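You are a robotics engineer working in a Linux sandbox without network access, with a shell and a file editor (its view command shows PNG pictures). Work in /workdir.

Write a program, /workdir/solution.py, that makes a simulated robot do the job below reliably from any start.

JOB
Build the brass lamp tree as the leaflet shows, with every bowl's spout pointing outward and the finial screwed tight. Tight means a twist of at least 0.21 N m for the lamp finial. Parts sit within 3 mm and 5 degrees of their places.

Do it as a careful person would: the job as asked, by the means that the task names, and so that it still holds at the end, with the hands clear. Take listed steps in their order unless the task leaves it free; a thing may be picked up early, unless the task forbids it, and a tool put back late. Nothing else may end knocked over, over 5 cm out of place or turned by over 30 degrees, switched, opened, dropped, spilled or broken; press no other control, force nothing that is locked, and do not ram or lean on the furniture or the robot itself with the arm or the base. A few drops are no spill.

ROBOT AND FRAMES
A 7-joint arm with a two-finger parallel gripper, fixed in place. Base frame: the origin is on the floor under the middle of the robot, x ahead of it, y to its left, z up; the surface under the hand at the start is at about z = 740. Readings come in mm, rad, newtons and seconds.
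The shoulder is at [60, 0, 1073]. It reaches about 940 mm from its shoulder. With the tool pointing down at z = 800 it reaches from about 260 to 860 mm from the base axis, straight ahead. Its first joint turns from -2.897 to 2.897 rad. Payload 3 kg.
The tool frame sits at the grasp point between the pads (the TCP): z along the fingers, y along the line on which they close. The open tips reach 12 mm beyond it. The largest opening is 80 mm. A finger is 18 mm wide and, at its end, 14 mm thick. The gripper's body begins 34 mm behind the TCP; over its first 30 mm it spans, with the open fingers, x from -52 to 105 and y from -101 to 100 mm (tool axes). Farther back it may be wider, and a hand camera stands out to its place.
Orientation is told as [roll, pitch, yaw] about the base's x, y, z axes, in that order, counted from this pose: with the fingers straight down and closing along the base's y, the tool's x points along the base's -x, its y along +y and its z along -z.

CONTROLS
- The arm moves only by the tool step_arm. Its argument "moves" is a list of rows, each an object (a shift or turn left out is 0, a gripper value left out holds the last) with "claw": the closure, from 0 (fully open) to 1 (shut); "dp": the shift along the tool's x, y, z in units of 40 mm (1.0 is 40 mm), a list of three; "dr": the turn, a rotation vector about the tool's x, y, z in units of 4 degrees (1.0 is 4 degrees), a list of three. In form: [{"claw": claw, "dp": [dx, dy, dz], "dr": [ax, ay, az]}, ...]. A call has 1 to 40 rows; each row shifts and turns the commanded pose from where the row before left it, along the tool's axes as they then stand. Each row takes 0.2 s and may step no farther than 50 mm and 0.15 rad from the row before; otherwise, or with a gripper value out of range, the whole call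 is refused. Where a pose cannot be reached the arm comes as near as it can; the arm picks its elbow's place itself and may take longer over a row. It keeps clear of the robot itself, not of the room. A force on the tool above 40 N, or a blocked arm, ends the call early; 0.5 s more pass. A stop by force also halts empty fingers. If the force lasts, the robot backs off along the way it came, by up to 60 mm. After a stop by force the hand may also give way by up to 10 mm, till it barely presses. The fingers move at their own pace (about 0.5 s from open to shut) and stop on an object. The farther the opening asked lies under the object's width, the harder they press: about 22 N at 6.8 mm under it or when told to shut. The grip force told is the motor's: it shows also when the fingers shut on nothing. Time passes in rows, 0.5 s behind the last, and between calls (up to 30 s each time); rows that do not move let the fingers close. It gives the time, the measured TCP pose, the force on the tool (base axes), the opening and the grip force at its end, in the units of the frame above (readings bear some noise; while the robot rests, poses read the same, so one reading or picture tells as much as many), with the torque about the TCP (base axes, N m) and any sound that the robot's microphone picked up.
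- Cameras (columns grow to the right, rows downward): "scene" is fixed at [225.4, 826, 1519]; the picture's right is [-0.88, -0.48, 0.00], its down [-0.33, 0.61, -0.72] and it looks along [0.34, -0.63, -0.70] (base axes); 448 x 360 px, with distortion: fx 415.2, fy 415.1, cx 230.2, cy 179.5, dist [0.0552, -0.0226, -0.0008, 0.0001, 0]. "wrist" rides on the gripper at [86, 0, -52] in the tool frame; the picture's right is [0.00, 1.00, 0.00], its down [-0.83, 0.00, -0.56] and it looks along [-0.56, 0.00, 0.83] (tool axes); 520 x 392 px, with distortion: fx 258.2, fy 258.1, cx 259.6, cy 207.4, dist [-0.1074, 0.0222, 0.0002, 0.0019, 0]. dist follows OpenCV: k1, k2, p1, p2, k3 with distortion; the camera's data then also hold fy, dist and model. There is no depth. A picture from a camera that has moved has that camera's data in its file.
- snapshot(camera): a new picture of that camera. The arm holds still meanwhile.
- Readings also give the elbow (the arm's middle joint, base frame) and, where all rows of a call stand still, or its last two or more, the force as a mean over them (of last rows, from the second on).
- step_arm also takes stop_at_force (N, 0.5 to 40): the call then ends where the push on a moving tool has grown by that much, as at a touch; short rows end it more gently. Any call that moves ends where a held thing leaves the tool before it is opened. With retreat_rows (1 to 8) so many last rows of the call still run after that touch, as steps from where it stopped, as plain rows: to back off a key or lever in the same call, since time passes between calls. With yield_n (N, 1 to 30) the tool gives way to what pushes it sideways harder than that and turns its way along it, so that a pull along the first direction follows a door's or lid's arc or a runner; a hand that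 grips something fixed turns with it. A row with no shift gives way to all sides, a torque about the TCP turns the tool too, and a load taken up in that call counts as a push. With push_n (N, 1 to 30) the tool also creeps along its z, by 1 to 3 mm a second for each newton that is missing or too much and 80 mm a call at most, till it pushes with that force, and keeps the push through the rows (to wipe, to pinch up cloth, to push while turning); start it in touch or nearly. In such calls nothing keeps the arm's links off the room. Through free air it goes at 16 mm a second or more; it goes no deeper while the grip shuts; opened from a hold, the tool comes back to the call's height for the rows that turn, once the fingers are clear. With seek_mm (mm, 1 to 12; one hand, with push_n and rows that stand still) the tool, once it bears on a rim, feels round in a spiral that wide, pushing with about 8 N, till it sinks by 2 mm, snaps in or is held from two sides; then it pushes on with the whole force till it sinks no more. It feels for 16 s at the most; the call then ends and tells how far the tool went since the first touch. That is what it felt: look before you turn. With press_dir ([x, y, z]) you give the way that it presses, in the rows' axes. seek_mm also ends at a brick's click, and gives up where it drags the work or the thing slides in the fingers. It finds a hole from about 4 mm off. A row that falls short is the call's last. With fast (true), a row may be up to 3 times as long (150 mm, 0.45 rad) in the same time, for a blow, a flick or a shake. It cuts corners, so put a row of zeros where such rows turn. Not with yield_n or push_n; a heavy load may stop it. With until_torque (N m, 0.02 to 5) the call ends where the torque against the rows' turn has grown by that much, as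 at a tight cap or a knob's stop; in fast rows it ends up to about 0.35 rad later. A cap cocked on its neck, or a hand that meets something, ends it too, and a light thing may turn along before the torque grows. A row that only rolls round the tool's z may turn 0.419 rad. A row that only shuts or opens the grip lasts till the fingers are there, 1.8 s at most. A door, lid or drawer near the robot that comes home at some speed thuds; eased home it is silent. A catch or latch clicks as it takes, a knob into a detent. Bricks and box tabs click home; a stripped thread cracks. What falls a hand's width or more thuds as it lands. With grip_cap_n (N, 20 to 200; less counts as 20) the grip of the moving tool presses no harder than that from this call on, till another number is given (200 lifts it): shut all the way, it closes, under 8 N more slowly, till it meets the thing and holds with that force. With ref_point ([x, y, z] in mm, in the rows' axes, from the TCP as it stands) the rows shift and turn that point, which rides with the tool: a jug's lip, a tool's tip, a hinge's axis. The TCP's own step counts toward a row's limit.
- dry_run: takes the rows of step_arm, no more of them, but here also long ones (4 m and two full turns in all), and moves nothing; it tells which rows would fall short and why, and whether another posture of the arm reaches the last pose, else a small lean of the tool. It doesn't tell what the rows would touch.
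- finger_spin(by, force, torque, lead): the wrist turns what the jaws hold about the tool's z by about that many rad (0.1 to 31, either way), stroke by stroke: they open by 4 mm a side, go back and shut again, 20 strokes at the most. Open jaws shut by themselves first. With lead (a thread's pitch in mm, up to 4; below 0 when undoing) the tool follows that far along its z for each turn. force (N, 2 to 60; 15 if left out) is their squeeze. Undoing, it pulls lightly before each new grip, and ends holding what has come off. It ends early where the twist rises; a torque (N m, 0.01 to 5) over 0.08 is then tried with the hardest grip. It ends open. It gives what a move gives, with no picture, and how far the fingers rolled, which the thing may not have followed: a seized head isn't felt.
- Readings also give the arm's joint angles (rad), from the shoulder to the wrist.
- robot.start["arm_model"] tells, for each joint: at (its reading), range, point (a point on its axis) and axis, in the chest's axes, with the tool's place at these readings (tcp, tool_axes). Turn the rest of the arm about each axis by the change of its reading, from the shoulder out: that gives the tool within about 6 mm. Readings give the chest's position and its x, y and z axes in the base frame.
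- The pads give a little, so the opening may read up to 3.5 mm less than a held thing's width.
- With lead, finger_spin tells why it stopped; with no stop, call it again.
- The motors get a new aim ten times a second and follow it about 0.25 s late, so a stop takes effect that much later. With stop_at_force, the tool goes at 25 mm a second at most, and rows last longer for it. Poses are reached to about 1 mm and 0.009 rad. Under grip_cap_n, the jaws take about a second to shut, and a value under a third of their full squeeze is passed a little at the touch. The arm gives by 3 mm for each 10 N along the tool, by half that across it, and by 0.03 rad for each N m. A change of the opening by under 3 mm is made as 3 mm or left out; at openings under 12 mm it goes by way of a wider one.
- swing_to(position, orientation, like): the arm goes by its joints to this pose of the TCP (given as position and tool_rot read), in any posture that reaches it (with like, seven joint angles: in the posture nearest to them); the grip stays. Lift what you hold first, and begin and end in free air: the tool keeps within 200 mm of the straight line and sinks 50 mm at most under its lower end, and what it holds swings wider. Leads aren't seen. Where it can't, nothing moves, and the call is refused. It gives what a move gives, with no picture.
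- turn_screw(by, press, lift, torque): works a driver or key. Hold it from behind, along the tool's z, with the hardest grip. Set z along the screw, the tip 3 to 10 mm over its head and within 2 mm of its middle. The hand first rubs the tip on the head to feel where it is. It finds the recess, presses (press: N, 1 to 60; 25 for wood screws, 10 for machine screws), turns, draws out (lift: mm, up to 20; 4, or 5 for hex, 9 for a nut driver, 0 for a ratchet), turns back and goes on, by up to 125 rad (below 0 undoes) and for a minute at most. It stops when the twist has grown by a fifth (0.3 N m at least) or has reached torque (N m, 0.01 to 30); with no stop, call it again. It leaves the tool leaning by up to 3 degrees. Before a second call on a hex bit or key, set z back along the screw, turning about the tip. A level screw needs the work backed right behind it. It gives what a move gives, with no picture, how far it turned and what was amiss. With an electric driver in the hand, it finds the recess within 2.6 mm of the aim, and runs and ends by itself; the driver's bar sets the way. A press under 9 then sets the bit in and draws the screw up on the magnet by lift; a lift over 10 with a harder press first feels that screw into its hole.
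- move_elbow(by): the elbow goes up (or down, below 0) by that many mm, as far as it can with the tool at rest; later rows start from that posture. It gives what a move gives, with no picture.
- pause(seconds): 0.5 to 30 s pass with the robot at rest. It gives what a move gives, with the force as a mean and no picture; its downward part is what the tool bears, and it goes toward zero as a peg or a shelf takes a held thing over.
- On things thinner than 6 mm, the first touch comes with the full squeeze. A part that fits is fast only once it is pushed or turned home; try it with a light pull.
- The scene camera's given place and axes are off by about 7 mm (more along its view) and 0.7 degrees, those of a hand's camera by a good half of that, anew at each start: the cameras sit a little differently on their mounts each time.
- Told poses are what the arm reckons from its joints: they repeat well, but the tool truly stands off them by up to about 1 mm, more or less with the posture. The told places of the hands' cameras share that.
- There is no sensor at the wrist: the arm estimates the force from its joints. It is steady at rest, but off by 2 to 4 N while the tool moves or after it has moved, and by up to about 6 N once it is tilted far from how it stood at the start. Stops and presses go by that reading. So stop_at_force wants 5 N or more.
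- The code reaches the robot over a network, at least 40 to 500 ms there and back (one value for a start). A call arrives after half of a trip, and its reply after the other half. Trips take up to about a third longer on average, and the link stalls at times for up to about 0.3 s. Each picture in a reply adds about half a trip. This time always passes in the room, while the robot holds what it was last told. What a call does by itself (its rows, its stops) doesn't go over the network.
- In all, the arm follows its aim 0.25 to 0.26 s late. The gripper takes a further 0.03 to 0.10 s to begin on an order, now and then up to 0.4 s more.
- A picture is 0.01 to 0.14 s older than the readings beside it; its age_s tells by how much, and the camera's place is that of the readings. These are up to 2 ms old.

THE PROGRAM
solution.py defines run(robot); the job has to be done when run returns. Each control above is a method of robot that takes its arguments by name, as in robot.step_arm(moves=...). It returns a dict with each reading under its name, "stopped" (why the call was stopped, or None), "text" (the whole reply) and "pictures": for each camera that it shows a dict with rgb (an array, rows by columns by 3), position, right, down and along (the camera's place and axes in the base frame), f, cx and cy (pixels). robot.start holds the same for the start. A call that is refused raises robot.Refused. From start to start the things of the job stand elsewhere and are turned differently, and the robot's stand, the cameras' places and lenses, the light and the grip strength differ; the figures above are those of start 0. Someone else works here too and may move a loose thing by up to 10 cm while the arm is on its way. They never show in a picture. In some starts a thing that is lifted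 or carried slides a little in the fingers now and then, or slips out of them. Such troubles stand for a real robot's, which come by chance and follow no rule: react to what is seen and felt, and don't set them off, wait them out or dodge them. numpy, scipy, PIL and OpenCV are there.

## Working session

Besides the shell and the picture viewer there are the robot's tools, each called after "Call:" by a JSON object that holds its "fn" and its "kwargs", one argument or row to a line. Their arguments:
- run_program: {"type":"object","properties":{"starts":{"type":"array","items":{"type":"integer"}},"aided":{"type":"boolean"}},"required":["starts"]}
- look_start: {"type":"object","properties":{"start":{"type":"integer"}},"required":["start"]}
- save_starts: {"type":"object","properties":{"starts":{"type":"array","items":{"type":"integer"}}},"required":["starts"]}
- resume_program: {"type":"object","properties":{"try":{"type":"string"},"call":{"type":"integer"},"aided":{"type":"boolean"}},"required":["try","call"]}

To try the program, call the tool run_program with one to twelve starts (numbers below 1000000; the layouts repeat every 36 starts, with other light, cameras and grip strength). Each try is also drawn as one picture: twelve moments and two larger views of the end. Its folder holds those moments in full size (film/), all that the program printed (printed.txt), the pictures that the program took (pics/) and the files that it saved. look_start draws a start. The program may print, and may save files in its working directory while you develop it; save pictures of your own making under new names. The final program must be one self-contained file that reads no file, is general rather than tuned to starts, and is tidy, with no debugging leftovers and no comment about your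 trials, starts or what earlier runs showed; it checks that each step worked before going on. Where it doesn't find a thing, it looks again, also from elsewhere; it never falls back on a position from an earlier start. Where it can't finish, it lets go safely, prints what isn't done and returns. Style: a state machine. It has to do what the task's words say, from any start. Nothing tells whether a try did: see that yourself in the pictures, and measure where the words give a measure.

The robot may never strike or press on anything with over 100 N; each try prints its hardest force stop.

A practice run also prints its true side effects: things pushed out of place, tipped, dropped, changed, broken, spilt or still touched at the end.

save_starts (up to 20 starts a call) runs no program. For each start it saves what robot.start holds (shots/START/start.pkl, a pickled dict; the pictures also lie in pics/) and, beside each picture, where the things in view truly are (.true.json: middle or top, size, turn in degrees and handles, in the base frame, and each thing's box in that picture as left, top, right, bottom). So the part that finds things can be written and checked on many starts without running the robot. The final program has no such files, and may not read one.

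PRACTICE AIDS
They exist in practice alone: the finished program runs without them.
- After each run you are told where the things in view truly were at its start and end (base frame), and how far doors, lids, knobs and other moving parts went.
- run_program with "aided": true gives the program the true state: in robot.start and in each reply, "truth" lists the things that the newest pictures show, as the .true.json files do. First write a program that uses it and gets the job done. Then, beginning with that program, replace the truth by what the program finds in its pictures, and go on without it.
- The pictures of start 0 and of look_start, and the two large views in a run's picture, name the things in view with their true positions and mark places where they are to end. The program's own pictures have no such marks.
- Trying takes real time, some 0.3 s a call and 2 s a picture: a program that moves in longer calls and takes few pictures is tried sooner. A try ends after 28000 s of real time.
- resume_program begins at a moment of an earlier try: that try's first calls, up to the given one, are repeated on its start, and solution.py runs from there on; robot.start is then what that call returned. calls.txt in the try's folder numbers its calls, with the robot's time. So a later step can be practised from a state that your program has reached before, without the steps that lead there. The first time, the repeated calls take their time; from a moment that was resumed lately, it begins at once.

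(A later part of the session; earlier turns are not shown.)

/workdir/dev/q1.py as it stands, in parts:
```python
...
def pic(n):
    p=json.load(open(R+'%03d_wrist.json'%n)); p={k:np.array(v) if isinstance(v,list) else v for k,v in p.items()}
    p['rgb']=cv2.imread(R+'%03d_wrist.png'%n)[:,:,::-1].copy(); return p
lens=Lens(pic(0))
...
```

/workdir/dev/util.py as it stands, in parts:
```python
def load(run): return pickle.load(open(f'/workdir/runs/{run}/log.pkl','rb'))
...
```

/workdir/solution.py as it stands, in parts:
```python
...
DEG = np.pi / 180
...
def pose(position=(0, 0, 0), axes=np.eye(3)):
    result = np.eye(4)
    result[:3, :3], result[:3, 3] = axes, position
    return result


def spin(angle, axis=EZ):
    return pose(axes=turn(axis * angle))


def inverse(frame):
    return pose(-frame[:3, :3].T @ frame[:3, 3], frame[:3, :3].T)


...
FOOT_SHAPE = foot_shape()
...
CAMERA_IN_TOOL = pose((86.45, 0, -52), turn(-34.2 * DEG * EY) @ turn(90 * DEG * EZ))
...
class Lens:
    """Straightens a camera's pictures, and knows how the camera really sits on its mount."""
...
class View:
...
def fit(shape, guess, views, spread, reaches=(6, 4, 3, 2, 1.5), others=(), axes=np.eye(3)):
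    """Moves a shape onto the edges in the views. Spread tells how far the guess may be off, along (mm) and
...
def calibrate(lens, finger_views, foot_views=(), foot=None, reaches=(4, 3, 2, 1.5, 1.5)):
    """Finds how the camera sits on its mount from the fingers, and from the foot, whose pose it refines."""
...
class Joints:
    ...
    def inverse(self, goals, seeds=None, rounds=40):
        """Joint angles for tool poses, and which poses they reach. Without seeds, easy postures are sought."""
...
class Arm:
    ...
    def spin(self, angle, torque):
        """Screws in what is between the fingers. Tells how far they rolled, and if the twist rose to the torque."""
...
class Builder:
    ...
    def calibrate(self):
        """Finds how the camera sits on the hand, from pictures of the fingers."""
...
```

```bash
cd /workdir; cat src/80_builder.py
```

```text
# --------------------------------------------------------------------------
# The job, as a state machine. Each state is a method that returns the next state.
# --------------------------------------------------------------------------
SURVEY = [(450, 0, 80), (450, -45, 80), (760, -39, 70), (760, -13, 70), (760, 13, 70), (760, 39, 70), (450, 45, 80)]
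SPOUT_ERROR = 2.5 * DEG     # a bowl that is turned by more than this is put right
RING_ERROR = 0.9            # and so is a cross whose play has let its rings stray by more than this
TIGHT, FIRM, TUG = 0.23, 0.26, 0.4      # N m: the least twist to be felt at the finial, the first asked, and the last
SHORT_SPIN = 1.5            # rad; longer spins on a finial that is home would walk the lamp out of the fingers
TIME_LIMIT = 5400.0         # s


class GiveUp(Exception):
    """A step has failed too often."""


class Builder:
    def __init__(self, robot):
        self.arm, self.scene = Arm(robot), Scene()
        self.pilot = Pilot(self.arm, self.scene)
        self.planner = Planner(self.pilot)
        camera = robot.start['pictures']['scene']
        watched = camera['position'] + camera['along'] * (self.scene.table - camera['position'][2]) / camera['along'][2]
        self.ahead = heading(watched - self.arm.joints.shoulder)
        self.tries = collections.Counter()
        self.finger_views = []
        self.views, self.searched = [], []      # the newest pictures of the table; the spots looked at closely
        self.misses = 0                         # how many of those spots held no part
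        self.roomy = set()                      # parts that the lamp will not hem in
        self.inspected = self.twist_felt = self.screwed = self.tight = False
        self.move = self.place = None           # the move under way, and where it ends
        self.taken, self.width = np.eye(4), 0   # the tool's pose as it took the part, and the opening since
        self.slide = 0.0                        # how high over its place the part is let go

    def run(self):
        state = self.calibrate
        try:
            while state:
                if self.arm.clock > TIME_LIMIT:
                    raise GiveUp('as it takes too long')
                try:
                    state = state()
                except (Trouble, self.arm.robot.Refused) as trouble:
                    self.count('getting on after "%s"' % trouble, 8)
                    state = self.recover
        except GiveUp as reason:
            self.give_up(reason)

    def count(self, step, most):
        """Counts the tries at a step while the lamp stays as it is."""
        key = step, len(self.scene.built)
        self.tries[key] += 1
        if self.tries[key] > most:
            raise GiveUp(step)
        return self.tries[key]

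    def tried(self, step):
        return self.tries[step, len(self.scene.built)]

    @property
    def lenience(self):
        """The errors that are put right are well within the job's limits, so the demand may ease with each try."""
        return 1 + self.tried('putting a part right') / 6

    def over_table(self, reach, bearing):
        return self.arm.joints.shoulder * [1, 1, 0] + level(self.ahead + bearing) * reach + EZ * self.scene.table

    # ---- finding things

    def calibrate(self):
        """Finds how the camera sits on the hand, from pictures of the fingers."""
        arm, views = self.arm, []
        self.scene.furnish()
        self.pilot.go(shifted(arm.aim, EZ * max(self.scene.table + 305 - arm.aim[2, 3], 0)), step=30, rest=0)
        self.pilot.reach_pose(hand(self.over_table(330, 0) + 270 * EZ, self.ahead + np.pi, 20 * DEG))
        for width in (15, 45, WIDEST):
            arm.grip(width)
            views.insert(0, arm.look())
        calibrate(arm.lens, views, reaches=(20, 16, 12, 8, 6, 4, 3, 2, 1.5))
        self.finger_views = views
        return self.survey

    def survey(self):
        """Looks over the whole table, each time from other places."""
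        scene, again = self.scene, self.count('finding all parts', 10) - 1
        self.views, self.searched, self.misses, self.inspected, self.roomy = [], [], 0, False, set()
        for reach, bearing, slope in SURVEY:
            bearing = (bearing + (0, 12, -12)[again % 3]) * DEG
            target = self.over_table(reach - 50 * (again % 2), bearing)
            with contextlib.suppress(Unreachable):
                self.pilot.reach_pose(looking(target, 410, self.ahead + bearing + np.pi, slope * DEG))
                self.arm.grip(WIDEST)
                self.views.append(self.arm.look())
        find_furniture(scene, self.views)
        if scene.built:
            lamp = [scene.foot, *scene.built]
            self.views += self.pilot.views_of(4, scene.foot.frame[:3, 3], (300, 340), (40, 48, 56), lamp)
        scene.loose = [part for part in scene.loose if is_there(scene, self.views, part)]
        return self.examine if scene.built else self.sight_foot

    def sight_foot(self):
        """Finds the foot exactly, first from above and then from lower down, and the turn of its square rod."""
        scene, views = self.scene, []

        def view_of_rod(distances, slopes, unlike, **options):
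            rod = apply(scene.foot.frame, 140 * EZ)
            view = self.pilot.view_of(rod, distances, slopes, unlike, [scene.foot], **options)
            if fit(FOOT_SHAPE, scene.foot.frame, [view], (3, 3, 2, 0.3, 0.3, 0.05))[1] < SEEN:
                raise Trouble('the foot is not where it was')
            return view

        view_of_rod((240, 270), (62, 70), ())
        for _ in range(3):
            views.append(view_of_rod((170, 200), (42, 35, 50), views))
        foot = fit(FOOT_SHAPE, scene.foot.frame, views, (3, 3, 2, 0.05, 0.05, 0.05))[0]
        foot, support = best_fit(rod_shape(SHOULDER), [foot @ spin(angle * DEG) for angle in range(0, 90, 6)], views,
                                 (0.5, 0.5, 0.1, 0.02, 0.02, 5), (3, 2, 1.5))
        if support < SEEN:
            raise Trouble('the rod is not where the foot is')
        upright = pose(foot[:3, 3]) @ spin(heading(foot[:3, 0]))
        scene.stand_foot(calibrate(self.arm.lens, self.finger_views, views, upright))
        for _ in range(3):
            corners, views = heading(scene.foot.frame[:3, 0]) + np.arange(45, 360, 90) * DEG, []
            for _ in corners:
                views.append(view_of_rod((135, 155, 180), (33, 40, 47), views, sides=corners))
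            angle = np.median([rod_turn(view, scene.foot.frame) for view in views])
            scene.foot.frame = scene.foot.frame @ spin(angle)
            if abs(angle) < 2 * DEG:
                break
        return self.examine

    def examine(self):
        """Takes a close look at the nearest thing that is not yet known."""
        scene = self.scene
        wanted = [kind for kind in KINDS if len(scene.all_of(kind)) < kind.count]
        found = sightings(scene, self.views, wanted, self.searched)
        scene.unknown = scene.blocks(found)
        if not found or self.misses > 8:
            return self.survey if wanted and self.tried('finding all parts') < 3 else self.choose
        spot, kinds = min(found, key=lambda sighting: np.linalg.norm(sighting[0] - self.arm.tool[:3, 3]))
        distances = (210, 260) if isinstance(kinds[0], Cross) else (150, 190, 240)
        self.searched.append(spot)
        self.arm.grip(WIDEST)
        part = None
        with contextlib.suppress(Unreachable):
            views = [self.pilot.view_of(spot, distances, (75, 85, 62, 50))]
            for slopes in (45, 55, 38, 70), (38, 45, 55, 70):
                views.append(self.pilot.view_of(spot, distances, slopes, views))
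                part, sure = identify(scene, views, spot, kinds)
                if sure:
                    break
        if part:
            scene.loose.append(part)
        self.misses += not part
        return self.examine

    def lose(self, part, view):
        """A part is not where it was thought to be: the search begins with this view."""
        self.count('keeping track of the ' + part.kind.name, 10)
        self.inspected &= part not in self.scene.built
        self.scene.forget(part)
        self.views, self.searched, self.misses = [view], [], 0
        return self.examine

    # ---- bringing a part to its place

    def choose(self):
        """Decides what to do next. Before the lamp grows, it clears away the parts that the lamp would hem in."""
        scene, kind = self.scene, self.scene.next_kind()
        if scene.built and not self.inspected:
            return self.inspect
        if kind is None:
            return self.finish if self.screwed else self.check_finial
        nearest_first = sorted(scene.loose, key=lambda part: np.linalg.norm(part.middle - scene.foot.middle))
        for part in nearest_first:
            if part.kind is not kind and part not in self.roomy and self.tried('moving parts aside') < 12:
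                self.move = self.planner.clearing(part)
                if self.move:
                    self.count('moving parts aside', 12)
                    return self.pick
                self.roomy.add(part)
        parts = sorted((part for part in nearest_first if part.kind is kind),
                       key=lambda part: (not scene.under_lamp(part.middle), -tilt(part.frame)))
        if not parts:
            return self.survey
        self.count('mounting the ' + kind.name, 14)
        self.move = next(filter(None, map(self.planner.next_move, parts)), None)
        if not self.move:
            scene.loose = [part for part in scene.loose if part not in parts]
            raise Trouble('there is no way to take the ' + kind.name)
        return self.pick

    def pick(self):
        """Looks at the part once more from just above, and closes the fingers on it."""
        arm, pilot, scene, part, hold = self.arm, self.pilot, self.scene, self.move.part, self.move.hold
        tool = part.frame @ hold.tool
        out = pilot.way_out(tool, scene.built)
        self.planner.used.append(tool)
        arm.grip(pilot.opening(tool, hold.width, part))
        pilot.reach_pose(shifted(tool, out * APPROACH))
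        view = arm.look()
        seen = settle(scene, part.kind, part.frame, [view], (2, 2, 0.3, 1, 1, 1), 0, [part])
        shift = seen.middle - part.middle
        if seen.support < SEEN or np.linalg.norm(shift) > 4 or part.kind.turned_by(seen.frame, part.frame) > 10 * DEG:
            return self.lose(part, view)
        part.frame = shifted(part.frame, shift * [1, 1, 0]) if isinstance(part.kind, Bowl) else seen.frame
        tool = shifted(tool, shift * [1, 1, 0])
        strays = scene.blocks(sightings(scene, [view], [BRASS, COPPER], self.searched))
        blocked = np.isinf(crowding(strays, sweep([tool], out * APPROACH), hand_boxes(arm.width))[0])
        if blocked and not self.tried('finding strays'):
            self.count('finding strays', 1)
            return self.survey
        pilot.go(shifted(tool, out * 28), step=15, rest=0)
        arm.home_in(shifted(tool, out * 28))
        if arm.line(shifted(arm.aim, -out * 28), step=5, stop_at_force=12) or gap(arm.tool, tool)[0] < 3:
            arm.grip(0)
        if arm.claw < 1 or not max(hold.width - 14, 3) < arm.width < hold.width + 5:
            arm.grip(view.width)
            pilot.go(shifted(tool, out * APPROACH))
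            return self.lose(part, arm.look())
        pilot.held, pilot.grip, self.taken, self.width = part, inverse(arm.tool) @ part.frame, arm.tool, arm.width
        if part in scene.built:
            return self.adjust
        scene.forget(part)
        pilot.go(shifted(arm.aim, out * (APPROACH + 10)), step=12)
        self.feel(arm.look(), 0.7)
        return self.carry

    def feel(self, view, sag):
        """Finds how the part sits between the fingers, and tells whether it has slid in them.
        If their opening has changed, only a very good fit will do."""
        pilot, kind = self.pilot, self.pilot.held.kind
        if pilot.dropped():
            raise Trouble('the %s has slipped out' % kind.name)
        frame, support = find_in_fingers(kind, pilot.grip, view, sag)
        if support < (SEEN if abs(view.width - self.width) < 2 else 0.55):
            raise Trouble('the %s has turned in the fingers' % kind.name)
        distance, angle = gap(view.tool @ pilot.grip @ pose(kind.shape.middle), frame @ pose(kind.shape.middle))
        pilot.grip, self.width = inverse(view.tool) @ frame, view.width
        return distance > 2.5 or angle > 5 * DEG

    def carry(self):
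        """Takes the part to the best of its places for the way it sits in the fingers."""
        pilot, part = self.pilot, self.pilot.held
        hold = Grasp(inverse(pilot.grip), self.arm.width + 1, 0)
        spots = self.scene.free_spots(part, pilot.joints.shoulder)
        for places in [self.move.places] + [self.planner.table_places(part, spot, part.frame) for spot in spots]:
            cost, slides = self.planner.placing(part, places, [hold], self.scene.built)
            if np.isfinite(cost.min()):
                self.place, self.slide = places[cost.argmin()], slides.flat[cost.argmin()]
                pilot.reach_pose(self.tool_at(self.place.entry + (25 if self.place.base else APPROACH)))
                return self.aim
        raise Trouble('there is no place for the ' + part.kind.name)

    def tool_at(self, height):
        """The tool's pose with the held part so high over its place."""
        return shifted(self.place.frame, height * EZ) @ inverse(self.pilot.grip)

    def aim(self):
        """Looks at the part, and at what is to take it."""
        scene, kind = self.scene, self.pilot.held.kind
        self.count('aiming the ' + kind.name, 20)
        if self.place.base:
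            self.place = min(self.move.places, key=lambda place: sum(gap(place.frame, self.place.frame)))
            self.pilot.go(self.lookout(), step=12)
        view, place = self.arm.look(), self.place
        if self.feel(view, 2):
            return self.carry
        if place.base:
            find = find_rod if place.base is scene.foot else find_cross
            base, support = find(scene, place.base, [view], [(kind.shape, view.tool @ self.pilot.grip)])
            if support < 0.22:
                raise Trouble('the %s is not where it was' % place.base.kind.name)
            self.place = place._replace(frame=base @ inverse(place.base.frame) @ place.frame)
            if isinstance(kind, Bowl) and support > 0.45:
                scene.turn_cross(place.base, base)
                self.move = self.move._replace(places=self.planner.targets(kind, scene.built))
        return self.lower

    def lookout(self):
        """A pose near the way in from which the camera sees it past the held part; the rod, from the side."""
        pilot, place, on_rod = self.pilot, self.place, self.place.base is self.scene.foot
        mouth = apply(place.base.frame, ROD_TOP * EZ) if on_rod else apply(place.frame, PEG * EZ)
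        over, view = self.tool_at(place.entry + 25), self.finger_views[0].at_width(self.arm.width)
        free = view.free([(pilot.held.kind.shape, view.tool @ pilot.grip)])
        shifts = [level(side * DEG) * reach for reach in (15, 30, 45, 60, 75) for side in range(0, 360, 30)]
        tools = [over] + [shifted(over, shift) for shift in shifts]
        for length, tool in itertools.product((35, 12) if on_rod else (0,), tools):
            points = mouth + np.vstack([circle(4, 0, 6), circle(4, -length, 6)])
            aslant = not on_rod or unit(apply(tool, CAMERA_IN_TOOL[:3, 3]) - mouth)[2] < np.cos(20 * DEG)
            shown = view.read(free, view.project(apply(view.tool @ inverse(tool), points))[0]).all()
            if aslant and shown and pilot.goes_straight(tool):
                return tool
        return over

    def lower(self):
        """Lowers the part by feel. One that catches seeks its way in; failing that, it is lifted and aimed again."""
        arm, place, kind = self.arm, self.place, self.pilot.held.kind
        down = max(3, place.entry - 27)     # from here on, nothing is left to catch on
        if not arm.home_in(self.tool_at(place.entry + 5)):
            raise Trouble('the arm was stopped on its way')
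        self.sink()
        if place.base and self.short_by() > max(down, place.entry - 5):
            arm.seek(4)
            self.sink()
        for twist in (4, -8) if isinstance(kind, Cross) and place.base else ():
            if down < self.short_by() < place.entry - 5:
                self.pilot.go(turned(shifted(arm.aim, 6 * EZ), twist * DEG * EZ, place.frame[:3, 3]), step=6)
                self.sink()
        if self.pilot.dropped():
            raise Trouble('the %s has slipped out' % kind.name)
        if place.base and self.short_by() > down:
            self.pilot.go(shifted(arm.aim, EZ * (place.entry + 20 - self.short_by())), step=10)
            if self.count('putting in the ' + kind.name, 9) % 3 == 0:
                raise Trouble('the %s does not go in' % kind.name)
            return self.aim
        if place.base and isinstance(kind, Bowl):
            self.straighten(place.base)
        return self.release

    def sink(self):
        """Goes down until the part is in its place, or until a touch keeps it from getting any farther."""
        before = np.inf
        while self.short_by() < before - 3:
            before = self.short_by()
            goal = shifted(self.arm.aim, EZ * (self.slide - before))
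            if self.arm.line(goal, step=2.5 if before < 25 else 4, stop_at_force=9):
                break

    def short_by(self):
        return (self.arm.tool @ self.pilot.grip - self.place.frame)[2, 3]

    def straighten(self, cross):
        """With a held bowl in one of its rings, draws a cross to the middle of its play on the rod."""
        vector, pivot = -self.scene.turn_of(cross) * EZ, cross.frame[:3, 3]
        if abs(vector[2]) * cross.kind.span > 0.6 and not self.scene.clamped:
            self.arm.home_in(turned(self.arm.tool, vector, pivot))
            self.place = self.place._replace(frame=turned(self.place.frame, vector, pivot))
            self.scene.turn_cross(cross, turned(cross.frame, vector, pivot))

    def adjust(self):
        """Puts right a part that is held where it sits on the lamp: down in its seat, with its spout outward."""
        arm, pilot, scene, part = self.arm, self.pilot, self.scene, self.pilot.held
        self.feel(arm.look(), 0.7)
        part.frame = arm.tool @ pilot.grip
        self.place = scene.seat_of(part)
        if scene.is_seated(part):
            pilot.go(turned(arm.aim, -scene.turn_of(part) * EZ, part.frame[:3, 3]), step=8, about=pilot.grip[:3, 3])
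        else:
            arm.line(self.tool_at(0), step=3, about=pilot.grip[:3, 3], stop_at_force=14)
        scene.forget(part)
        if isinstance(part.kind, Bowl):
            self.straighten(self.place.base)
        return self.release

    def release(self):
        arm, pilot, part = self.arm, self.pilot, self.pilot.held
        out = pilot.way_out(arm.aim, self.scene.built) * APPROACH
        arm.grip(pilot.opening(arm.aim, arm.width + 2, part))
        pilot.held, part.frame = None, self.place.frame
        (self.scene.built if self.place.base else self.scene.loose).append(part)
        if self.place.base:
            part.frame = self.scene.in_seat(part)
        pilot.go(shifted(arm.aim, out), step=10)
        return self.check_lamp if self.place.base else self.check_table

    def check_table(self):
        """Looks whether the part has come to rest on the table as it should."""
        part, view = self.move.part, self.arm.look()
        self.roomy.discard(part)
        seen = settle(self.scene, part.kind, part.frame, [view], (2, 2, 0.3, 2, 2, 4), without=[part])
        at_rest = np.abs(part.kind.tilts - tilt(seen.frame)).min() < 0.1
        if seen.support < 0.5 or np.linalg.norm(seen.middle - part.middle) > 4 or not at_rest:
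            return self.lose(part, view)
        part.frame = seen.frame
        return self.choose

    def check_lamp(self):
        """Looks whether the part sits in its seat. After a cross's last bowl, the whole lamp is due for a look."""
        part = self.move.part
        if isinstance(part.kind, Bowl) and self.scene.next_kind() is not part.kind:
            self.inspected = False
        return self.look_over(part, [self.arm.look()]) or self.choose

    def look_over(self, part, views):
        """The state that puts right what is amiss with a part of the lamp, or None. Closer views settle a doubt."""
        scene, is_bowl = self.scene, isinstance(part.kind, Bowl)
        for closer in False, True:
            if closer:
                distances, slopes = ((150, 190), (68, 60, 78, 50)) if is_bowl else ((190, 230), (40, 50, 32, 60))
                views = self.pilot.views_of(2, part.middle, distances, slopes, [part])
            shown = find_on_lamp(scene, part, views)
            askew = is_bowl and abs(scene.turn_of(part)) > SPOUT_ERROR * self.lenience
            if shown and scene.is_seated(part) and not askew:
                return None
        return self.put_right([part]) if shown else self.lose(part, views[0])

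    def put_right(self, parts):
        """Chooses the easiest of some parts to be taken hold of and adjusted."""
        self.count('putting a part right', 10)
        self.move = min(filter(None, map(self.planner.adjusting, parts)), key=lambda move: move.cost, default=None)
        if not self.move:
            raise Trouble('there is no way to put the %s right' % parts[0].kind.name)
        return self.pick

    # ---- finishing

    def inspect(self):
        """Looks over all the rings and bowls of the lamp, and at how its crosses stand."""
        scene = self.scene
        self.count('inspecting the lamp', 14)
        self.arm.grip(WIDEST)
        top = apply(scene.foot.frame, EZ * (max(part.frame[2, 3] for part in scene.built) - scene.table - 20))
        views = self.pilot.views_of(2, top, (230, 260), (78, 70, 85), scene.built + [scene.foot])
        find_lamp(scene, views)
        tiers = [(cross, kind) for cross in scene.built for kind in (BRASS, COPPER) if cross.kind is kind.cross]
        for cross, kind in tiers:
            frame, support = find_cross(scene, cross, views)
            if support > SEEN:
                scene.turn_cross(cross, frame)
            if len(scene.all_of(kind)) < kind.count:
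                unlisted = [Part(kind, seat.frame) for seat in scene.seats(kind, scene.built)]
                scene.built += [part for part in unlisted if is_there(scene, views, part)
                                and find_on_lamp(scene, part, views) and part.support > 0.45]
            bowls = [part for part in scene.built if part.kind is kind]
            for bowl in bowls:
                state = self.look_over(bowl, views)
                if state:
                    return state
            stray = abs(scene.turn_of(cross)) * cross.kind.span
            if len(bowls) == kind.count and not scene.clamped and stray > RING_ERROR * self.lenience:
                return self.put_right(bowls)
        self.inspected = True
        return self.choose

    def check_finial(self):
        """Looks from two sides how far down the finial is. It is tight once it is home and its twist has been felt."""
        scene, finial = self.scene, self.scene.all_of(FINIAL)[0]
        views = self.pilot.views_of(2, finial.middle, (150, 190), (35, 45, 55), [finial])
        find_lamp(scene, views)
        if not find_on_lamp(scene, finial, views):
            return self.lose(finial, views[0])
        self.tight = self.twist_felt and not self.turns_left(finial)
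        if not self.tight and self.tried('screwing down the finial') < 7:
            return self.screw
        self.screwed, self.inspected = True, False
        return self.choose

    def turns_left(self, finial):
        """How many turns the finial stands over its home; none if that is too little to be seen."""
        height = finial.frame[2, 3] - self.scene.table - FINIAL_HOME
        return min(round(height / THREAD_PITCH), FINIAL_TURNS) if height > 1.5 else 0

    def screw(self):
        """Takes the finial from above, with the palm just clear of its tip, spins it down and twists it tight."""
        arm, pilot, scene, finial = self.arm, self.pilot, self.scene, self.scene.all_of(FINIAL)[0]
        twist = FIRM if self.count('screwing down the finial', 7) == 1 else TIGHT
        tools = np.array([hand(apply(finial.frame, 20 * EZ), side * DEG) for side in range(0, 360, 10)])
        angles, cost = pilot.postures(tools, scene.obstacles([finial]), 55 * EZ)
        best = np.argmin(cost + np.abs(angles[:, 6] - arm.joints.middle_roll))
        arm.grip(44)
        pilot.reach(shifted(tools[best], 55 * EZ), angles[best])
        view = arm.look()
        find_lamp(scene, [view])
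        frame, support = fit(FINIAL.shape, finial.frame, [view], (2, 2, 0.2, 0.1, 0.1, 0.1),
                             others=scene.drawn([finial]))
        tool = pose(apply(frame if support > SEEN else finial.frame, 20 * EZ), tools[best][:3, :3])
        arm.home_in(shifted(tool, 25 * EZ))
        if not arm.line(shifted(arm.aim, -25 * EZ), step=5, stop_at_force=12) and gap(arm.tool, tool)[0] > 4:
            raise Trouble('the fingers do not get round the finial')
        scene.clamped, self.twist_felt, left = True, False, 2 * np.pi * self.turns_left(finial)
        for _ in range(5):
            if left > SHORT_SPIN / 2:
                left -= arm.spin(min(left, 13), TUG)[0]
        if any(arm.spin(SHORT_SPIN, twist)[1] for _ in range(5)):
            arm.spin(SHORT_SPIN, TUG)
            arm.spin(SHORT_SPIN, TUG)
            self.twist_felt = True
        arm.grip(44)
        pilot.go(shifted(arm.aim, 55 * EZ), step=10)
        return self.check_finial

    def finish(self):
        self.pilot.reach_pose(hand(self.over_table(350, 0) + 320 * EZ, self.ahead + np.pi))
        print('The lamp tree is built,', 'and its finial is tight.' if self.tight else 'but its finial is not tight.')

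    # ---- troubles

    def recover(self):
        """Sets down what is held, gets the hand into free air, and takes stock."""
        self.let_go()
        return self.survey if self.finger_views else self.calibrate

    def let_go(self):
        """Leaves a held part on the lamp if it sits there, else on a free spot of the table, and lifts the hand."""
        arm, pilot, scene = self.arm, self.pilot, self.scene
        if pilot.held and not pilot.dropped():
            if pilot.held not in scene.built:
                pilot.rise()
                pilot.set_down(self.taken)
            arm.grip(arm.width + 12)
        pilot.held = None
        pilot.rise()

    def give_up(self, reason):
        with contextlib.suppress(Trouble, self.arm.robot.Refused):
            self.let_go()
        missing = [(kind.count - sum(part.kind is kind for part in self.scene.built), kind.name) for kind in KINDS]
        print('Not finished: gave up %s.' % reason)
        print('Not mounted:', ', '.join('%d x %s' % item for item in missing if item[0]) or 'nothing')
        if not self.tight:
            print('The finial is not screwed tight.')


def run(robot):
    Builder(robot).run()
```

```bash
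cd /workdir; tail -75 runs/036_start404/calls.txt | awk '{printf "%s:%s:%s ", $1,$2,substr($4,1,6)} END{print ""}'; echo; for s in 361 365 370 373 378 381 387 391 394 399 404; do echo -n "$s:$(grep -c finger_spin runs/036_start$s/calls.txt) "; done; echo; awk '$2>900 && $2<1105' runs/036_start384/calls.txt | awk '{printf "%s:%s:%s ", $1,$2,substr($4,1,4)} END{print ""}'; cat src/50_arm.py | sed -n '/^class Arm/,$p'; cat dev/lib.py
```

```text
609:1134.7:step_a 610:1136.1:step_a 611:1137.6:step_a 612:1139.1:step_a 613:1141.5:step_a 614:1143.0:step_a 615:1145.3:step_a 616:1145.4:snapsh 617:1148.6:step_a 618:1154.0:swing_ 619:1155.7:step_a 620:1157.2:step_a 621:1157.4:snapsh 622:1159.9:step_a 623:1161.4:step_a 624:1162.8:step_a 625:1164.3:step_a 626:1166.8:step_a 627:1168.3:step_a 628:1170.6:step_a 629:1170.8:snapsh 630:1174.0:step_a 631:1174.2:snapsh 632:1176.3:swing_ 633:1177.5:pause 634:1177.7:snapsh 635:1179.5:step_a 636:1182.3:swing_ 637:1183.5:pause 638:1183.6:snapsh 639:1185.9:step_a 640:1187.4:step_a 641:1188.8:step_a 642:1190.3:step_a 643:1192.8:step_a 644:1243.1:finger 645:1292.2:finger 646:1340.3:finger 647:1349.7:finger 648:1365.1:finger 649:1386.1:finger 650:1400.3:finger 651:1414.5:finger 652:1415.7:step_a 653:1418.2:step_a 654:1420.8:step_a 655:1421.0:snapsh 656:1424.0:swing_ 657:1425.2:pause 658:1425.3:snapsh 659:1428.5:step_a 660:1428.6:snapsh 661:1430.7:step_a 662:1432.1:step_a 663:1433.6:step_a 664:1435.1:step_a 665:1437.5:step_a 666:1449.4:finger 667:1457.0:finger 668:1471.5:finger 669:1472.7:step_a 670:1475.2:step_a 671:1477.7:step_a 672:1477.9:snapsh 673:1481.0:swing_ 674:1482.1:pause 675:1482.3:snapsh 676:1484.1:step_a 677:1486.2:swing_ 678:1487.4:pause 679:1487.6:snapsh 680:1491.8:swing_ 681:1492.9:pause 682:1493.1:snapsh 683:1498.0:swing_ 

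361:10 365:8 370:7 373:6 378:6 381:8 387:6 391:6 394:10 399:6 404:11 
453:901.2:paus 454:901.6:snap 455:911.1:step 456:920.3:step 457:922.4:swin 458:924.0:step 459:924.4:snap 460:927.1:swin 461:928.5:paus 462:928.9:snap 463:931.6:swin 464:932.9:paus 465:933.4:snap 466:936.2:swin 467:937.6:paus 468:937.9:snap 469:940.7:swin 470:942.1:paus 471:942.5:snap 472:944.6:swin 473:945.9:paus 474:946.3:snap 475:949.8:swin 476:951.1:paus 477:951.5:snap 478:961.0:swin 479:962.4:paus 480:962.8:snap 481:965.4:swin 482:966.8:paus 483:967.1:snap 484:969.7:swin 485:971.0:paus 486:971.3:snap 487:973.9:swin 488:975.4:paus 489:975.7:snap 490:978.6:step 491:981.8:swin 492:983.8:step 493:984.2:snap 494:989.2:swin 495:990.6:paus 496:991.0:snap 497:1001.0:step 498:1009.0:step 499:1011.9:step 500:1013.6:step 501:1013.9:snap 502:1016.7:swin 503:1018.1:paus 504:1018.4:snap 505:1021.5:swin 506:1022.9:paus 507:1023.2:snap 508:1026.0:swin 509:1027.3:paus 510:1027.7:snap 511:1030.6:swin 512:1032.0:paus 513:1032.4:snap 514:1034.5:swin 515:1035.9:paus 516:1036.3:snap 517:1040.0:swin 518:1041.5:paus 519:1041.8:snap 520:1050.7:swin 521:1052.1:paus 522:1052.5:snap 523:1055.1:swin 524:1056.4:paus 525:1056.8:snap 526:1059.4:swin 527:1060.7:paus 528:1061.2:snap 529:1063.5:swin 530:1065.0:paus 531:1065.4:snap 532:1068.5:step 533:1071.5:swin 534:1073.5:step 535:1073.9:snap 536:1078.8:swin 537:1080.1:paus 538:1080.5:snap 539:1089.8:step 540:1097.9:step 541:1099.7:swin 542:1101.4:step 543:1101.8:snap 544:1104.3:swin 
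class Arm:
    def __init__(self, robot):
        self.robot, self.claw = robot, 0.0
        self.joints = Joints(robot.start)
        self.lens = Lens(robot.start['pictures']['wrist'])
        self.note(robot.start)

    def note(self, reply, aim=None):
        """Takes in the readings of a reply. The aim is the commanded pose, if the call ran to its end."""
        self.tool = pose(reply['position'], Rotation.from_euler('xyz', reply['tool_rot']).as_matrix() @ TOOL_DOWN)
        self.angles, self.width = np.array(reply['joint angles']), reply['grip_width']
        self.stopped, self.clock = reply['stopped'], reply['clock']
        kept = aim is not None and not self.stopped and gap(aim, self.tool)[0] < 6
        self.aim, self.settled = aim if kept else self.tool, False

    def line(self, goal, step=20.0, rest=3, about=np.zeros(3), **options):
        """Goes straight to a pose, at step mm a row. The point 'about' of the tool frame is the one to go straight."""
        start, end = self.aim @ pose(about), goal @ pose(about)
        distance, angle = gap(start, end)
        count = int(max(distance / step, angle / min(0.12, step / 100))) + 1
        poses = [between(start, end, k / count) @ pose(-about) for k in range(count + 1)] + [goal] * rest
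        rows = [inverse(a) @ b for a, b in zip(poses, poses[1:])]
        rows = [{'claw': self.claw, 'dp': (row[:3, 3] / 40).tolist(),
                 'dr': (turn_vector(row[:3, :3]) / (4 * DEG)).tolist()} for row in rows]
        for first in range(0, len(rows), 40):
            reply = self.robot.step_arm(moves=rows[first:first + 40], **options)
            self.note(reply, poses[min(first + 40, len(rows))])
            if self.stopped:
                return False
        self.settled = rest >= 3
        return True

    def home_in(self, goal):
        """Goes to a pose and takes out what friction in the joints leaves over."""
        reached = self.line(goal, step=10)
        for _ in range(3):
            distance, angle = gap(goal, self.tool)
            if not reached or distance > 6 or (distance < 0.3 and angle < 0.3 * DEG):
                break
            reached = self.line(goal @ inverse(self.tool) @ self.aim)
        return reached

    def swing(self, goal, angles):
        orientation = Rotation.from_matrix(goal[:3, :3] @ TOOL_DOWN).as_euler('xyz')
        self.note(self.robot.swing_to(position=goal[:3, 3].tolist(), orientation=orientation.tolist(),
                                      like=angles.tolist()), goal)
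        return not self.stopped

    def grip(self, width):
        claw = float(np.clip(1 - width / WIDEST, 0, 1))
        if claw != self.claw:
            self.claw = claw
            self.note(self.robot.step_arm(moves=[{'claw': claw}] * 3), self.aim)
            self.settled = True

    def seek(self, reach):
        """Presses the held part down lightly and feels round for the way in."""
        self.note(self.robot.step_arm(moves=[{'claw': self.claw}] * 5, push_n=8, seek_mm=reach,
                                      press_dir=(-self.aim[2, :3]).tolist()))

    def spin(self, angle, torque):
        """Screws in what is between the fingers. Tells how far they rolled, and if the twist rose to the torque."""
        reply = self.robot.finger_spin(by=angle, force=15, torque=torque, lead=THREAD_PITCH)
        self.note(reply)
        self.claw = 1 - self.width / WIDEST
        twisted = 'twist' in (self.stopped or '')
        if self.stopped and not twisted:
            raise Trouble('the fingers were stopped at the finial')
        return reply.get('fingers rolled', 0), twisted

    def rest(self, seconds=0.5):
        self.note(self.robot.pause(seconds=seconds), self.aim)
        self.settled = True

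    def look(self):
        if not self.settled:
            self.rest()
        return View(self.lens, self.robot.snapshot(camera='wrist')['pictures']['wrist'], self.tool, self.width)


import glob,pickle,json,sys,time,os
for _f in sorted(glob.glob('/workdir/src/*.py')): exec(compile(open(_f).read(),_f,'exec'))
np.set_printoptions(suppress=True,linewidth=200)
exec(open('/workdir/dev/util.py').read())
```

View /workdir/runs/036_start404/film.png

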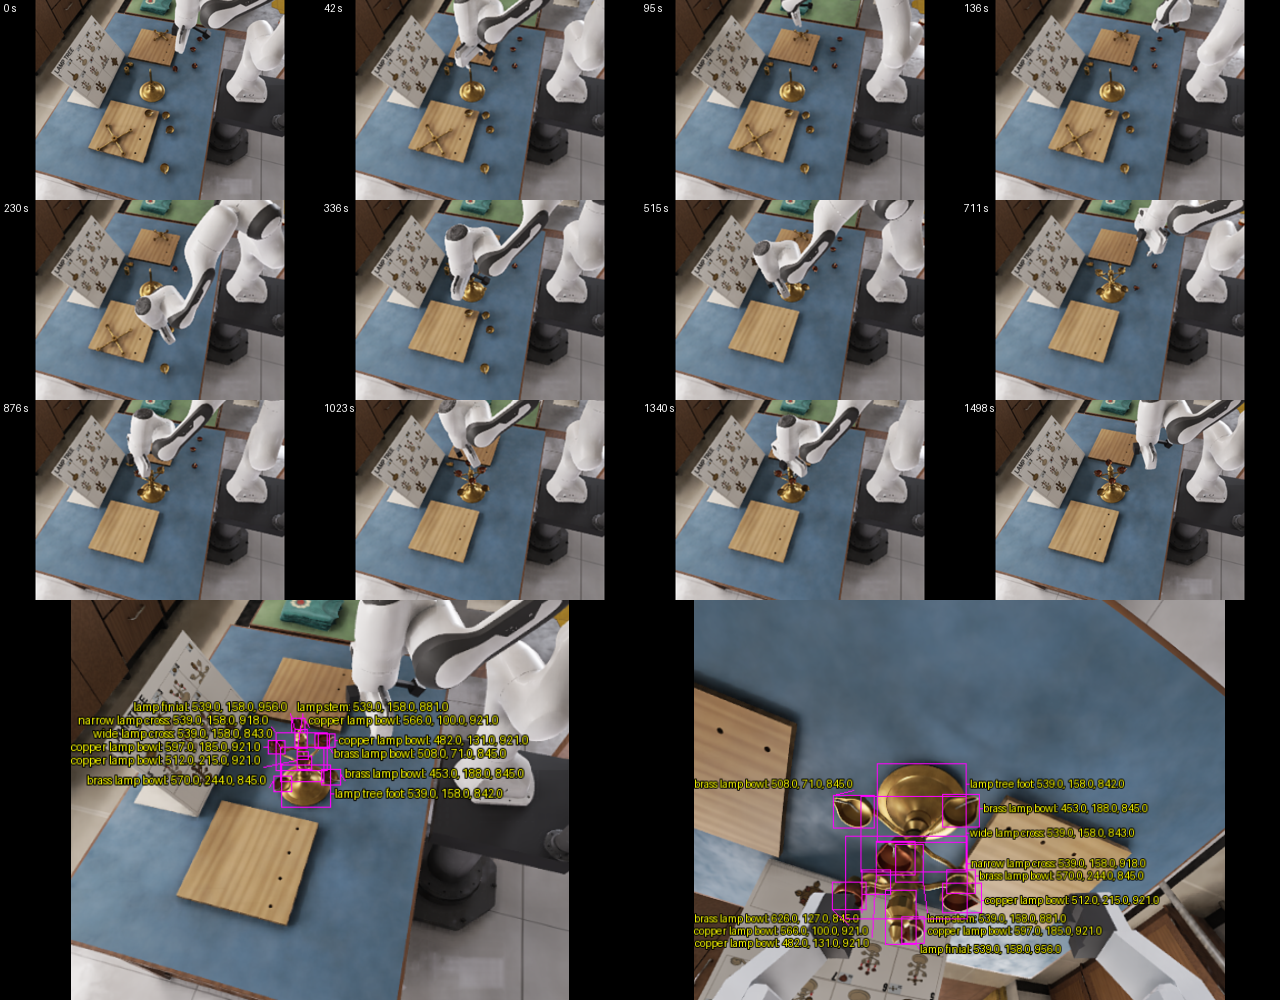

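```bash
cd /workdir; printf 'def run(robot):\n    robot.snapshot(camera="scene")\n' > solution.py; awk '$2>690 && $2<905' runs/036_start384/calls.txt | awk '{printf "%s:%s:%s ", $1,$2,substr($4,1,4)} END{print ""}'; cat dev/util.py | head -60; ls runs/036_start384/pics/*.png | sed 's/.*\///; s/_wrist.png//' | tr '\n' ' '; grep -c snapshot runs/036_start384/calls.txt
```

```text
341:691.5:step 342:691.8:snap 343:694.7:step 344:700.2:swin 345:702.5:step 346:704.2:step 347:704.7:snap 348:707.7:step 349:709.4:step 350:711.0:step 351:712.7:step 352:715.5:step 353:717.3:step 354:719.8:step 355:720.1:snap 356:722.4:step 357:725.3:step 358:725.7:snap 359:730.6:swin 360:731.9:paus 361:732.3:snap 362:740.3:step 363:743.3:step 364:743.7:snap 365:745.2:step 366:746.9:step 367:748.6:step 368:751.2:step 369:752.9:step 370:753.3:snap 371:755.7:step 372:757.4:step 373:759.0:step 374:760.8:step 375:762.5:step 376:764.0:step 377:766.5:step 378:766.8:snap 379:768.8:step 380:770.2:step 381:771.9:swin 382:773.2:paus 383:773.5:snap 384:775.1:step 385:779.2:swin 386:781.3:step 387:781.7:snap 388:787.3:step 389:788.8:step 390:791.2:swin 391:795.0:step 392:795.3:snap 393:796.9:step 394:798.5:step 395:800.2:step 396:801.8:step 397:803.5:step 398:806.2:step 399:807.9:step 400:810.4:step 401:810.8:snap 402:813.2:step 403:816.3:step 404:819.0:swin 405:820.9:step 406:821.2:snap 407:823.9:swin 408:825.2:paus 409:825.6:snap 410:828.6:swin 411:830.0:paus 412:830.4:snap 413:832.4:swin 414:833.7:paus 415:834.1:snap 416:836.3:swin 417:837.7:paus 418:838.1:snap 419:840.0:swin 420:841.4:paus 421:841.8:snap 422:844.8:swin 423:846.2:paus 424:846.6:snap 425:854.7:swin 426:856.1:paus 427:856.4:snap 428:859.1:swin 429:860.5:paus 430:860.8:snap 431:863.3:swin 432:864.7:paus 433:865.1:snap 434:867.4:swin 435:868.7:paus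 436:869.1:snap 437:872.2:step 438:874.6:swin 439:876.6:step 440:877.1:snap 441:879.3:swin 442:880.7:paus 443:881.0:snap 444:882.9:step 445:885.7:swin 446:887.8:step 447:888.2:snap 448:890.3:step 449:893.2:swin 450:894.6:paus 451:895.0:snap 452:899.9:swin 453:901.2:paus 454:901.6:snap 
def load(run): return pickle.load(open(f'/workdir/runs/{run}/log.pkl','rb'))
def tool_of(e): return pose(e['position'],Rotation.from_euler('xyz',e['tool_rot']).as_matrix()@np.diag([-1.,1,-1]))
def view_of(lens,e):
    v=View(lens,e['pictures']['wrist'],tool_of(e),e['grip_width']); v.e=e; return v
def draw(v,items,S=3,margin=12,crop=True,others=()):
    im=cv2.resize((255*(v.rgb[:,:,::-1]/255)**0.8).astype(np.uint8),None,fx=S,fy=S,interpolation=cv2.INTER_CUBIC); U=[np.zeros((0,2))]
    for sh,T in items:
        u=v.project(apply(T,v.outline(sh,T,v.depths(others) if others else None)[0]))[0]; U.append(u)
        for p in u: cv2.circle(im,tuple(np.round(((p+0.5)*S-0.5)*8).astype(int)),7,(0,255,0),-1,cv2.LINE_AA,3)
    U=np.vstack(U)
    if crop and len(U):
        lo=np.maximum((U.min(0)-margin)*S,0).astype(int); hi=((U.max(0)+margin)*S).astype(int); im=im[lo[1]:hi[1],lo[0]:hi[0]]
    return im
def sheet(ims,cols,size,name='/workdir/v/a.png'):
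    o=[]
    for i in ims:
        k=min(size[0]/i.shape[1],size[1]/i.shape[0]); i=cv2.resize(i,None,fx=k,fy=k,interpolation=cv2.INTER_AREA if k<1 else cv2.INTER_CUBIC)[:size[1],:size[0]]
        o.append(cv2.copyMakeBorder(i,0,size[1]-i.shape[0],0,size[0]-i.shape[1],0))
    while len(o)%cols: o.append(np.zeros_like(o[0]))
    cv2.imwrite(name,np.vstack([np.hstack(o[i:i+cols]) for i in range(0,len(o),cols)]))
def ps(T):
    z=T[:3,2]; return '[%.1f %.1f %.1f yaw %.1f tilt %.1f@%.0f]'%(*T[:3,3],heading(T[:3,0])/DEG,tilt(T)/DEG,heading(z)/DEG)
def dps(A,B):
    return 'd%s r%s'%((A[:3,3]-B[:3,3]).round(1),(turn_vector(A[:3,:3]@B[:3,:3].T)/DEG).round(1))
_L={}
def vload(run,n):
    d=pickle.load(open(f'/workdir/runs/{run}/v%03d.pkl'%n,'rb'))
    if run not in _L: _L[run]=Lens(d['pic'])
    lens=copy.copy(_L[run]); lens.mount,lens.white=d['mount'],d['white']
    v=View(lens,d['pic'],d['tool'],d['width']); v.d=d; return v
KN={k.name:k for k in KINDS}
TN={'wide cross':'wide lamp cross','narrow cross':'narrow lamp cross','stem':'lamp stem','finial':'lamp finial','brass bowl':'brass lamp bowl','copper bowl':'copper lamp bowl'}
def scene_of(d):
    s=Scene(); s.outline,s.boards,s.leaflet,s.table=d['outline'],d['boards'],d['leaflet'],d['table']
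    s.foot=Part(FOOT,d['foot']) if d['foot'] is not None else None
    s.loose=[Part(KN[n],f) for n,f in d['loose']]; s.built=[Part(KN[n],f) for n,f in d['built']]; s.furnish(); return s
def centre(kind,T):
    p=kind.shape.points; return apply(T,(p.min(0)+p.max(0))/2)
def true_of(truth,kind,T):
    c=centre(kind,T); ts=[t for t in truth or [] if t['name']==TN[kind.name]]
    if not ts: return None
    t=min(ts,key=lambda t:np.linalg.norm(np.array(t['centre'])-c))
    return t if np.linalg.norm(np.array(t['centre'])-c)<25 else None
def terr(truth,kind,T):
    t=true_of(truth,kind,T)
    if t is None: return None
    per=90 if isinstance(kind,Cross) else 360
    return centre(kind,T)-t['centre'], wrap(heading(T[:3,0])/DEG-(t['yaw']-90),per) if kind.symmetry else 0, tilt(T)/DEG, t.get('tilt',0)
def pics_of(run):
    import glob; return sorted(int(f[-7:-4]) for f in glob.glob(f'/workdir/runs/{run}/v[0-9][0-9][0-9].pkl'))
000_scene.png 000 004 007 009 012 015 019 023 026 030 034 038 040 044 048 050 054 059 065 070 073 079 082 086 091 094 098 101 104 108 113 118 122 127 132 136 140 144 147 150 154 159 163 169 179 184 191 197 207 211 218 224 232 239 250 253 257 263 272 276 289 294 297 301 310 314 319 329 334 348 353 363 368 377 382 388 393 402 405 408 411 418 426 431 435 441 450 455 458 462 465 468 471 474 477 480 483 486 491 494 498 502 505 511 514 517 520 523 526 529 532 535 539 542 546 549 554 557 561 564 567 570 573 576 579 582 585 589 593 598 601 604 607 610 613 616 620 623 626 629 633 636 641 644 647 651 654 657 660 663 666 669 672 676 679 685 688 691 694 697 700 703 706 709 712 715 720 723 728 731 734 737 740 743 746 749 753 756 760 764 767 772 775 778 781 784 787 791 794 797 800 803 807 810 815 818 821 824 827 830 834 837 840 843 846 850 853 206
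```

Call:
{"fn": "resume_program", "kwargs": {
  "try": "036_start404",
  "call": 643
}}

```text
start 404: the program ran to its end; ended at 1193 s after 1 calls; force stops 0; side effects: none; picture: runs/037_start404/film.png
truly, at the start (base frame, mm): lamp tree foot middle [542.0, 153.0, 842.0], turned -108.0 degrees; brass lamp bowl middle [424.0, 296.0, 753.0], turned 178.0 degrees; brass lamp bowl middle [385.0, 369.0, 753.0], turned 150.0 degrees; brass lamp bowl middle [359.0, 560.0, 753.0], turned -154.0 degrees; brass lamp bowl middle [511.0, 305.0, 759.0], turned -69.0 degrees; copper lamp bowl middle [340.0, -89.0, 753.0], turned 6.0 degrees; copper lamp bowl middle [457.0, -41.0, 748.0], turned -125.0 degrees; copper lamp bowl middle [353.0, -329.0, 753.0], turned 109.0 degrees; copper lamp bowl middle [378.0, -223.0, 753.0], turned 86.0 degrees; wide lamp cross middle [632.0, 486.0, 769.0], turned 139.0 degrees; lamp stem middle [728.0, 61.0, 765.0], turned -176.0 degrees; narrow lamp cross middle [613.0, -301.0, 768.0], turned 59.0 degrees; lamp finial middle [738.0, -2.0, 754.0], turned -3.0 degrees
truly, at the end (base frame, mm): lamp tree foot middle [539.0, 158.0, 842.0], turned -113.0 degrees; brass lamp bowl middle [569.0, 245.0, 845.0], turned 161.0 degrees; brass lamp bowl middle [452.0, 188.0, 845.0], turned -108.0 degrees; brass lamp bowl middle [509.0, 71.0, 845.0], turned -19.0 degrees; brass lamp bowl middle [627.0, 129.0, 846.0], turned 72.0 degrees; copper lamp bowl middle [511.0, 215.0, 921.0], turned -154.0 degrees; copper lamp bowl middle [596.0, 186.0, 921.0], turned 117.0 degrees; copper lamp bowl middle [568.0, 101.0, 921.0], turned 27.0 degrees; copper lamp bowl middle [482.0, 129.0, 921.0], turned -63.0 degrees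; wide lamp cross middle [539.0, 158.0, 843.0], turned -109.0 degrees; lamp stem middle [539.0, 158.0, 881.0], turned -154.0 degrees; narrow lamp cross middle [539.0, 158.0, 918.0], turned 116.0 degrees; lamp finial middle [539.0, 158.0, 962.0], turned -17.0 degrees; brass bowl board middle [605.0, 415.0, 748.0], turned -90.0 degrees; lamp tree leaflet middle [891.0, 126.0, 873.0], turned -89.0 degrees; copper bowl board middle [628.0, -198.0, 748.0], turned -90.0 degrees
```

```bash
cd /workdir; cp /tmp/final_036.py solution.py; cat > dev/q9.py <<'E'
from lib import *
import glob
R='/workdir/runs/036_start404/pics/'
def pic(n):
    p=json.load(open(R+'%03d_wrist.json'%n)); p={k:np.array(v) if isinstance(v,list) else v for k,v in p.items()}
    p['rgb']=cv2.imread(R+'%03d_wrist.png'%n)[:,:,::-1].copy(); return p
lens=Lens(pic(0))
def vw(n,width=80):
    p=pic(n); A=Rotation.from_matrix(np.array([p['right'],p['down'],p['along']]).T).as_matrix()
    return View(lens,p,pose(p['position'],A)@inverse(CAMERA_IN_TOOL),width)
N=sorted(int(f[-13:-10]) for f in glob.glob(R+'*_wrist.png'))
fv=[vw(N[3],80),vw(N[2],45),vw(N[1],15)]
calibrate(lens,fv,reaches=(20,16,12,8,6,4,3,2,1.5))
snaps=[l.split()[:2] for l in open(R+'../calls.txt') if 'snapshot' in l]
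if __name__=='__main__':
  for n,(c,t) in list(zip(N[1:],snaps))[10:]:
    if not 250<float(t)<800: continue
    v=vw(n)
    try: f,s=fit(FOOT_SHAPE,pose((540.5,155.5,740))@spin(-108*DEG),[v],(4,4,.3,.05,.05,.05))
    except Exception as e: continue
    if s>0.25: print(n,c,t,f[:2,3].round(1),round(s,2),end=' | ')
E
cd dev; time python q9.py; awk '$2>330 && $2<620' ../runs/036_start404/calls.txt | awk '{printf "%s:%s:%s ", $1,$2,substr($4,1,4)} END{print ""}'
```

```text
187 156 294.6 [542.5 152. ] 0.69 | 196 164 314.7 [542.4 151.8] 0.57 | 200 167 318.9 [542.3 152.1] 0.7 | 204 171 326.7 [542.9 152.6] 0.78 | 210 176 339.7 [540.3 154.9] 0.4 | 219 185 353.3 [540.3 154.5] 0.4 | 225 190 364.3 [542.7 152.9] 0.58 | 234 198 377.9 [542.7 152.7] 0.62 | 250 213 411.5 [542.7 152.7] 0.54 | 259 221 424.8 [542.6 152.5] 0.62 | 264 226 436.7 [542.7 151.3] 0.94 | 274 235 450.3 [542.6 150.7] 0.94 | 280 240 463.2 [542.4 151.9] 0.51 | 285 245 472.4 [542.4 152. ] 0.65 | 290 250 481.3 [539.7 152.8] 0.39 | 300 259 494.8 [540.  152.8] 0.39 | 305 264 501.8 [542.6 152.5] 0.7 | 314 272 515.4 [542.3 152.2] 0.68 | 317 275 519.5 [542.5 151.9] 0.74 | 321 279 526.4 [541.9 152.6] 0.73 | 326 284 541.8 [542.2 153.6] 0.99 | 336 293 555.4 [542.1 153. ] 0.98 | 340 297 561.8 [542.1 151.5] 0.71 | 349 305 577.2 [542.4 151.8] 0.59 | 365 320 603.7 [542.5 151.8] 0.56 | 373 328 619.1 [542.5 151.5] 0.47 | 377 332 628.0 [543.8 153.2] 0.81 | 387 341 641.5 [543.3 153. ] 0.8 | 393 347 656.3 [538.6 157. ] 0.45 | 405 358 677.5 [538.5 157.1] 0.54 | 407 360 681.1 [538.8 157. ] 0.49 | 410 363 686.5 [539.7 157.7] 0.59 | 414 367 695.7 [539.9 157.2] 0.63 | 418 371 704.1 [540.6 158.1] 0.55 | 423 375 715.2 [539.2 156.7] 0.67 | 426 378 721.5 [539.6 158.2] 0.7 | 429 381 727.0 [540.  157.5] 0.51 | 433 385 734.4 [538.4 157.2] 0.4 | 439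 390 749.2 [539.5 158. ] 0.44 | 447 398 760.5 [539.  158.3] 0.4 | 452 403 768.6 [539.6 158.1] 0.42 | 454 405 771.2 [539.9 157.5] 0.49 | 458 409 779.1 [538.8 157.8] 0.46 | 464 414 790.2 [539.  158.2] 0.36 | 173:331.0:step 174:336.3:swin 175:339.6:step 176:339.7:snap 177:341.0:step 178:342.5:step 179:344.0:step 180:345.4:step 181:346.9:step 182:349.4:step 183:350.8:step 184:353.1:step 185:353.3:snap 186:355.9:step 187:360.6:swin 188:362.7:step 189:364.1:step 190:364.3:snap 191:366.8:step 192:368.3:step 193:369.8:step 194:371.2:step 195:373.9:step 196:375.5:step 197:377.8:step 198:377.9:snap 199:380.9:step 200:387.1:swin 201:389.9:step 202:390.1:snap 203:391.4:step 204:392.9:step 205:395.3:step 206:396.8:step 207:399.0:step 208:399.2:snap 209:402.0:step 210:407.1:swin 211:409.8:step 212:411.3:step 213:411.5:snap 214:414.2:step 215:415.6:step 216:417.1:step 217:418.6:step 218:421.1:step 219:422.4:step 220:424.7:step 221:424.8:snap 222:428.2:step 223:429.9:step 224:433.1:swin 225:436.6:step 226:436.7:snap 227:438.1:step 228:439.5:step 229:441.0:step 230:442.5:step 231:443.9:step 232:446.4:step 233:447.9:step 234:450.1:step 235:450.3:snap 236:453.2:step 237:459.5:swin 238:461.6:step 239:463.0:step 240:463.2:snap 241:465.7:step 242:468.4:step 243:470.0:step 244:472.2:step 245:472.4:snap 246:475.2:step 247:476.2:step 248:478.7:swin 249:481.1:step 250:481.3:snap 251:482.6:step 252:484.1:step 253:485.5:step 254:487.0:step 255:488.5:step 256:490.9:step 257:492.4:step 258:494.7:step 259:494.8:snap 260:497.0:step 261:498.5:swin 262:500.1:step 263:501.6:step 264:501.8:snap 265:504.5:step 266:506.0:step 267:507.4:step 268:508.9:step 269:511.4:step 270:513.0:step 271:515.2:step 272:515.4:snap 273:517.1:step 274:519.3:step 275:519.5:snap 276:520.8:step 277:524.3:swin 278:526.2:step 279:526.4:snap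 280:534.0:step 281:535.3:step 282:538.2:swin 283:541.7:step 284:541.8:snap 285:543.1:step 286:544.6:step 287:546.1:step 288:547.5:step 289:549.0:step 290:551.5:step 291:553.0:step 292:555.2:step 293:555.4:snap 294:557.9:step 295:559.9:swin 296:561.6:step 297:561.8:snap 298:564.4:step 299:565.8:step 300:567.3:step 301:568.8:step 302:573.2:step 303:574.8:step 304:577.1:step 305:577.2:snap 306:579.3:step 307:580.5:step 308:582.7:swin 309:586.0:step 310:586.1:snap 311:587.5:step 312:588.9:step 313:591.4:step 314:592.9:step 315:595.1:step 316:595.3:snap 317:598.4:step 318:601.3:swin 319:603.5:step 320:603.7:snap 321:607.0:step 322:608.5:step 323:610.0:step 324:611.4:step 325:614.9:step 326:616.7:step 327:619.0:step 328:619.1:snap 
real	0m3.227s
user	0m3.184s
sys	0m0.211s
```

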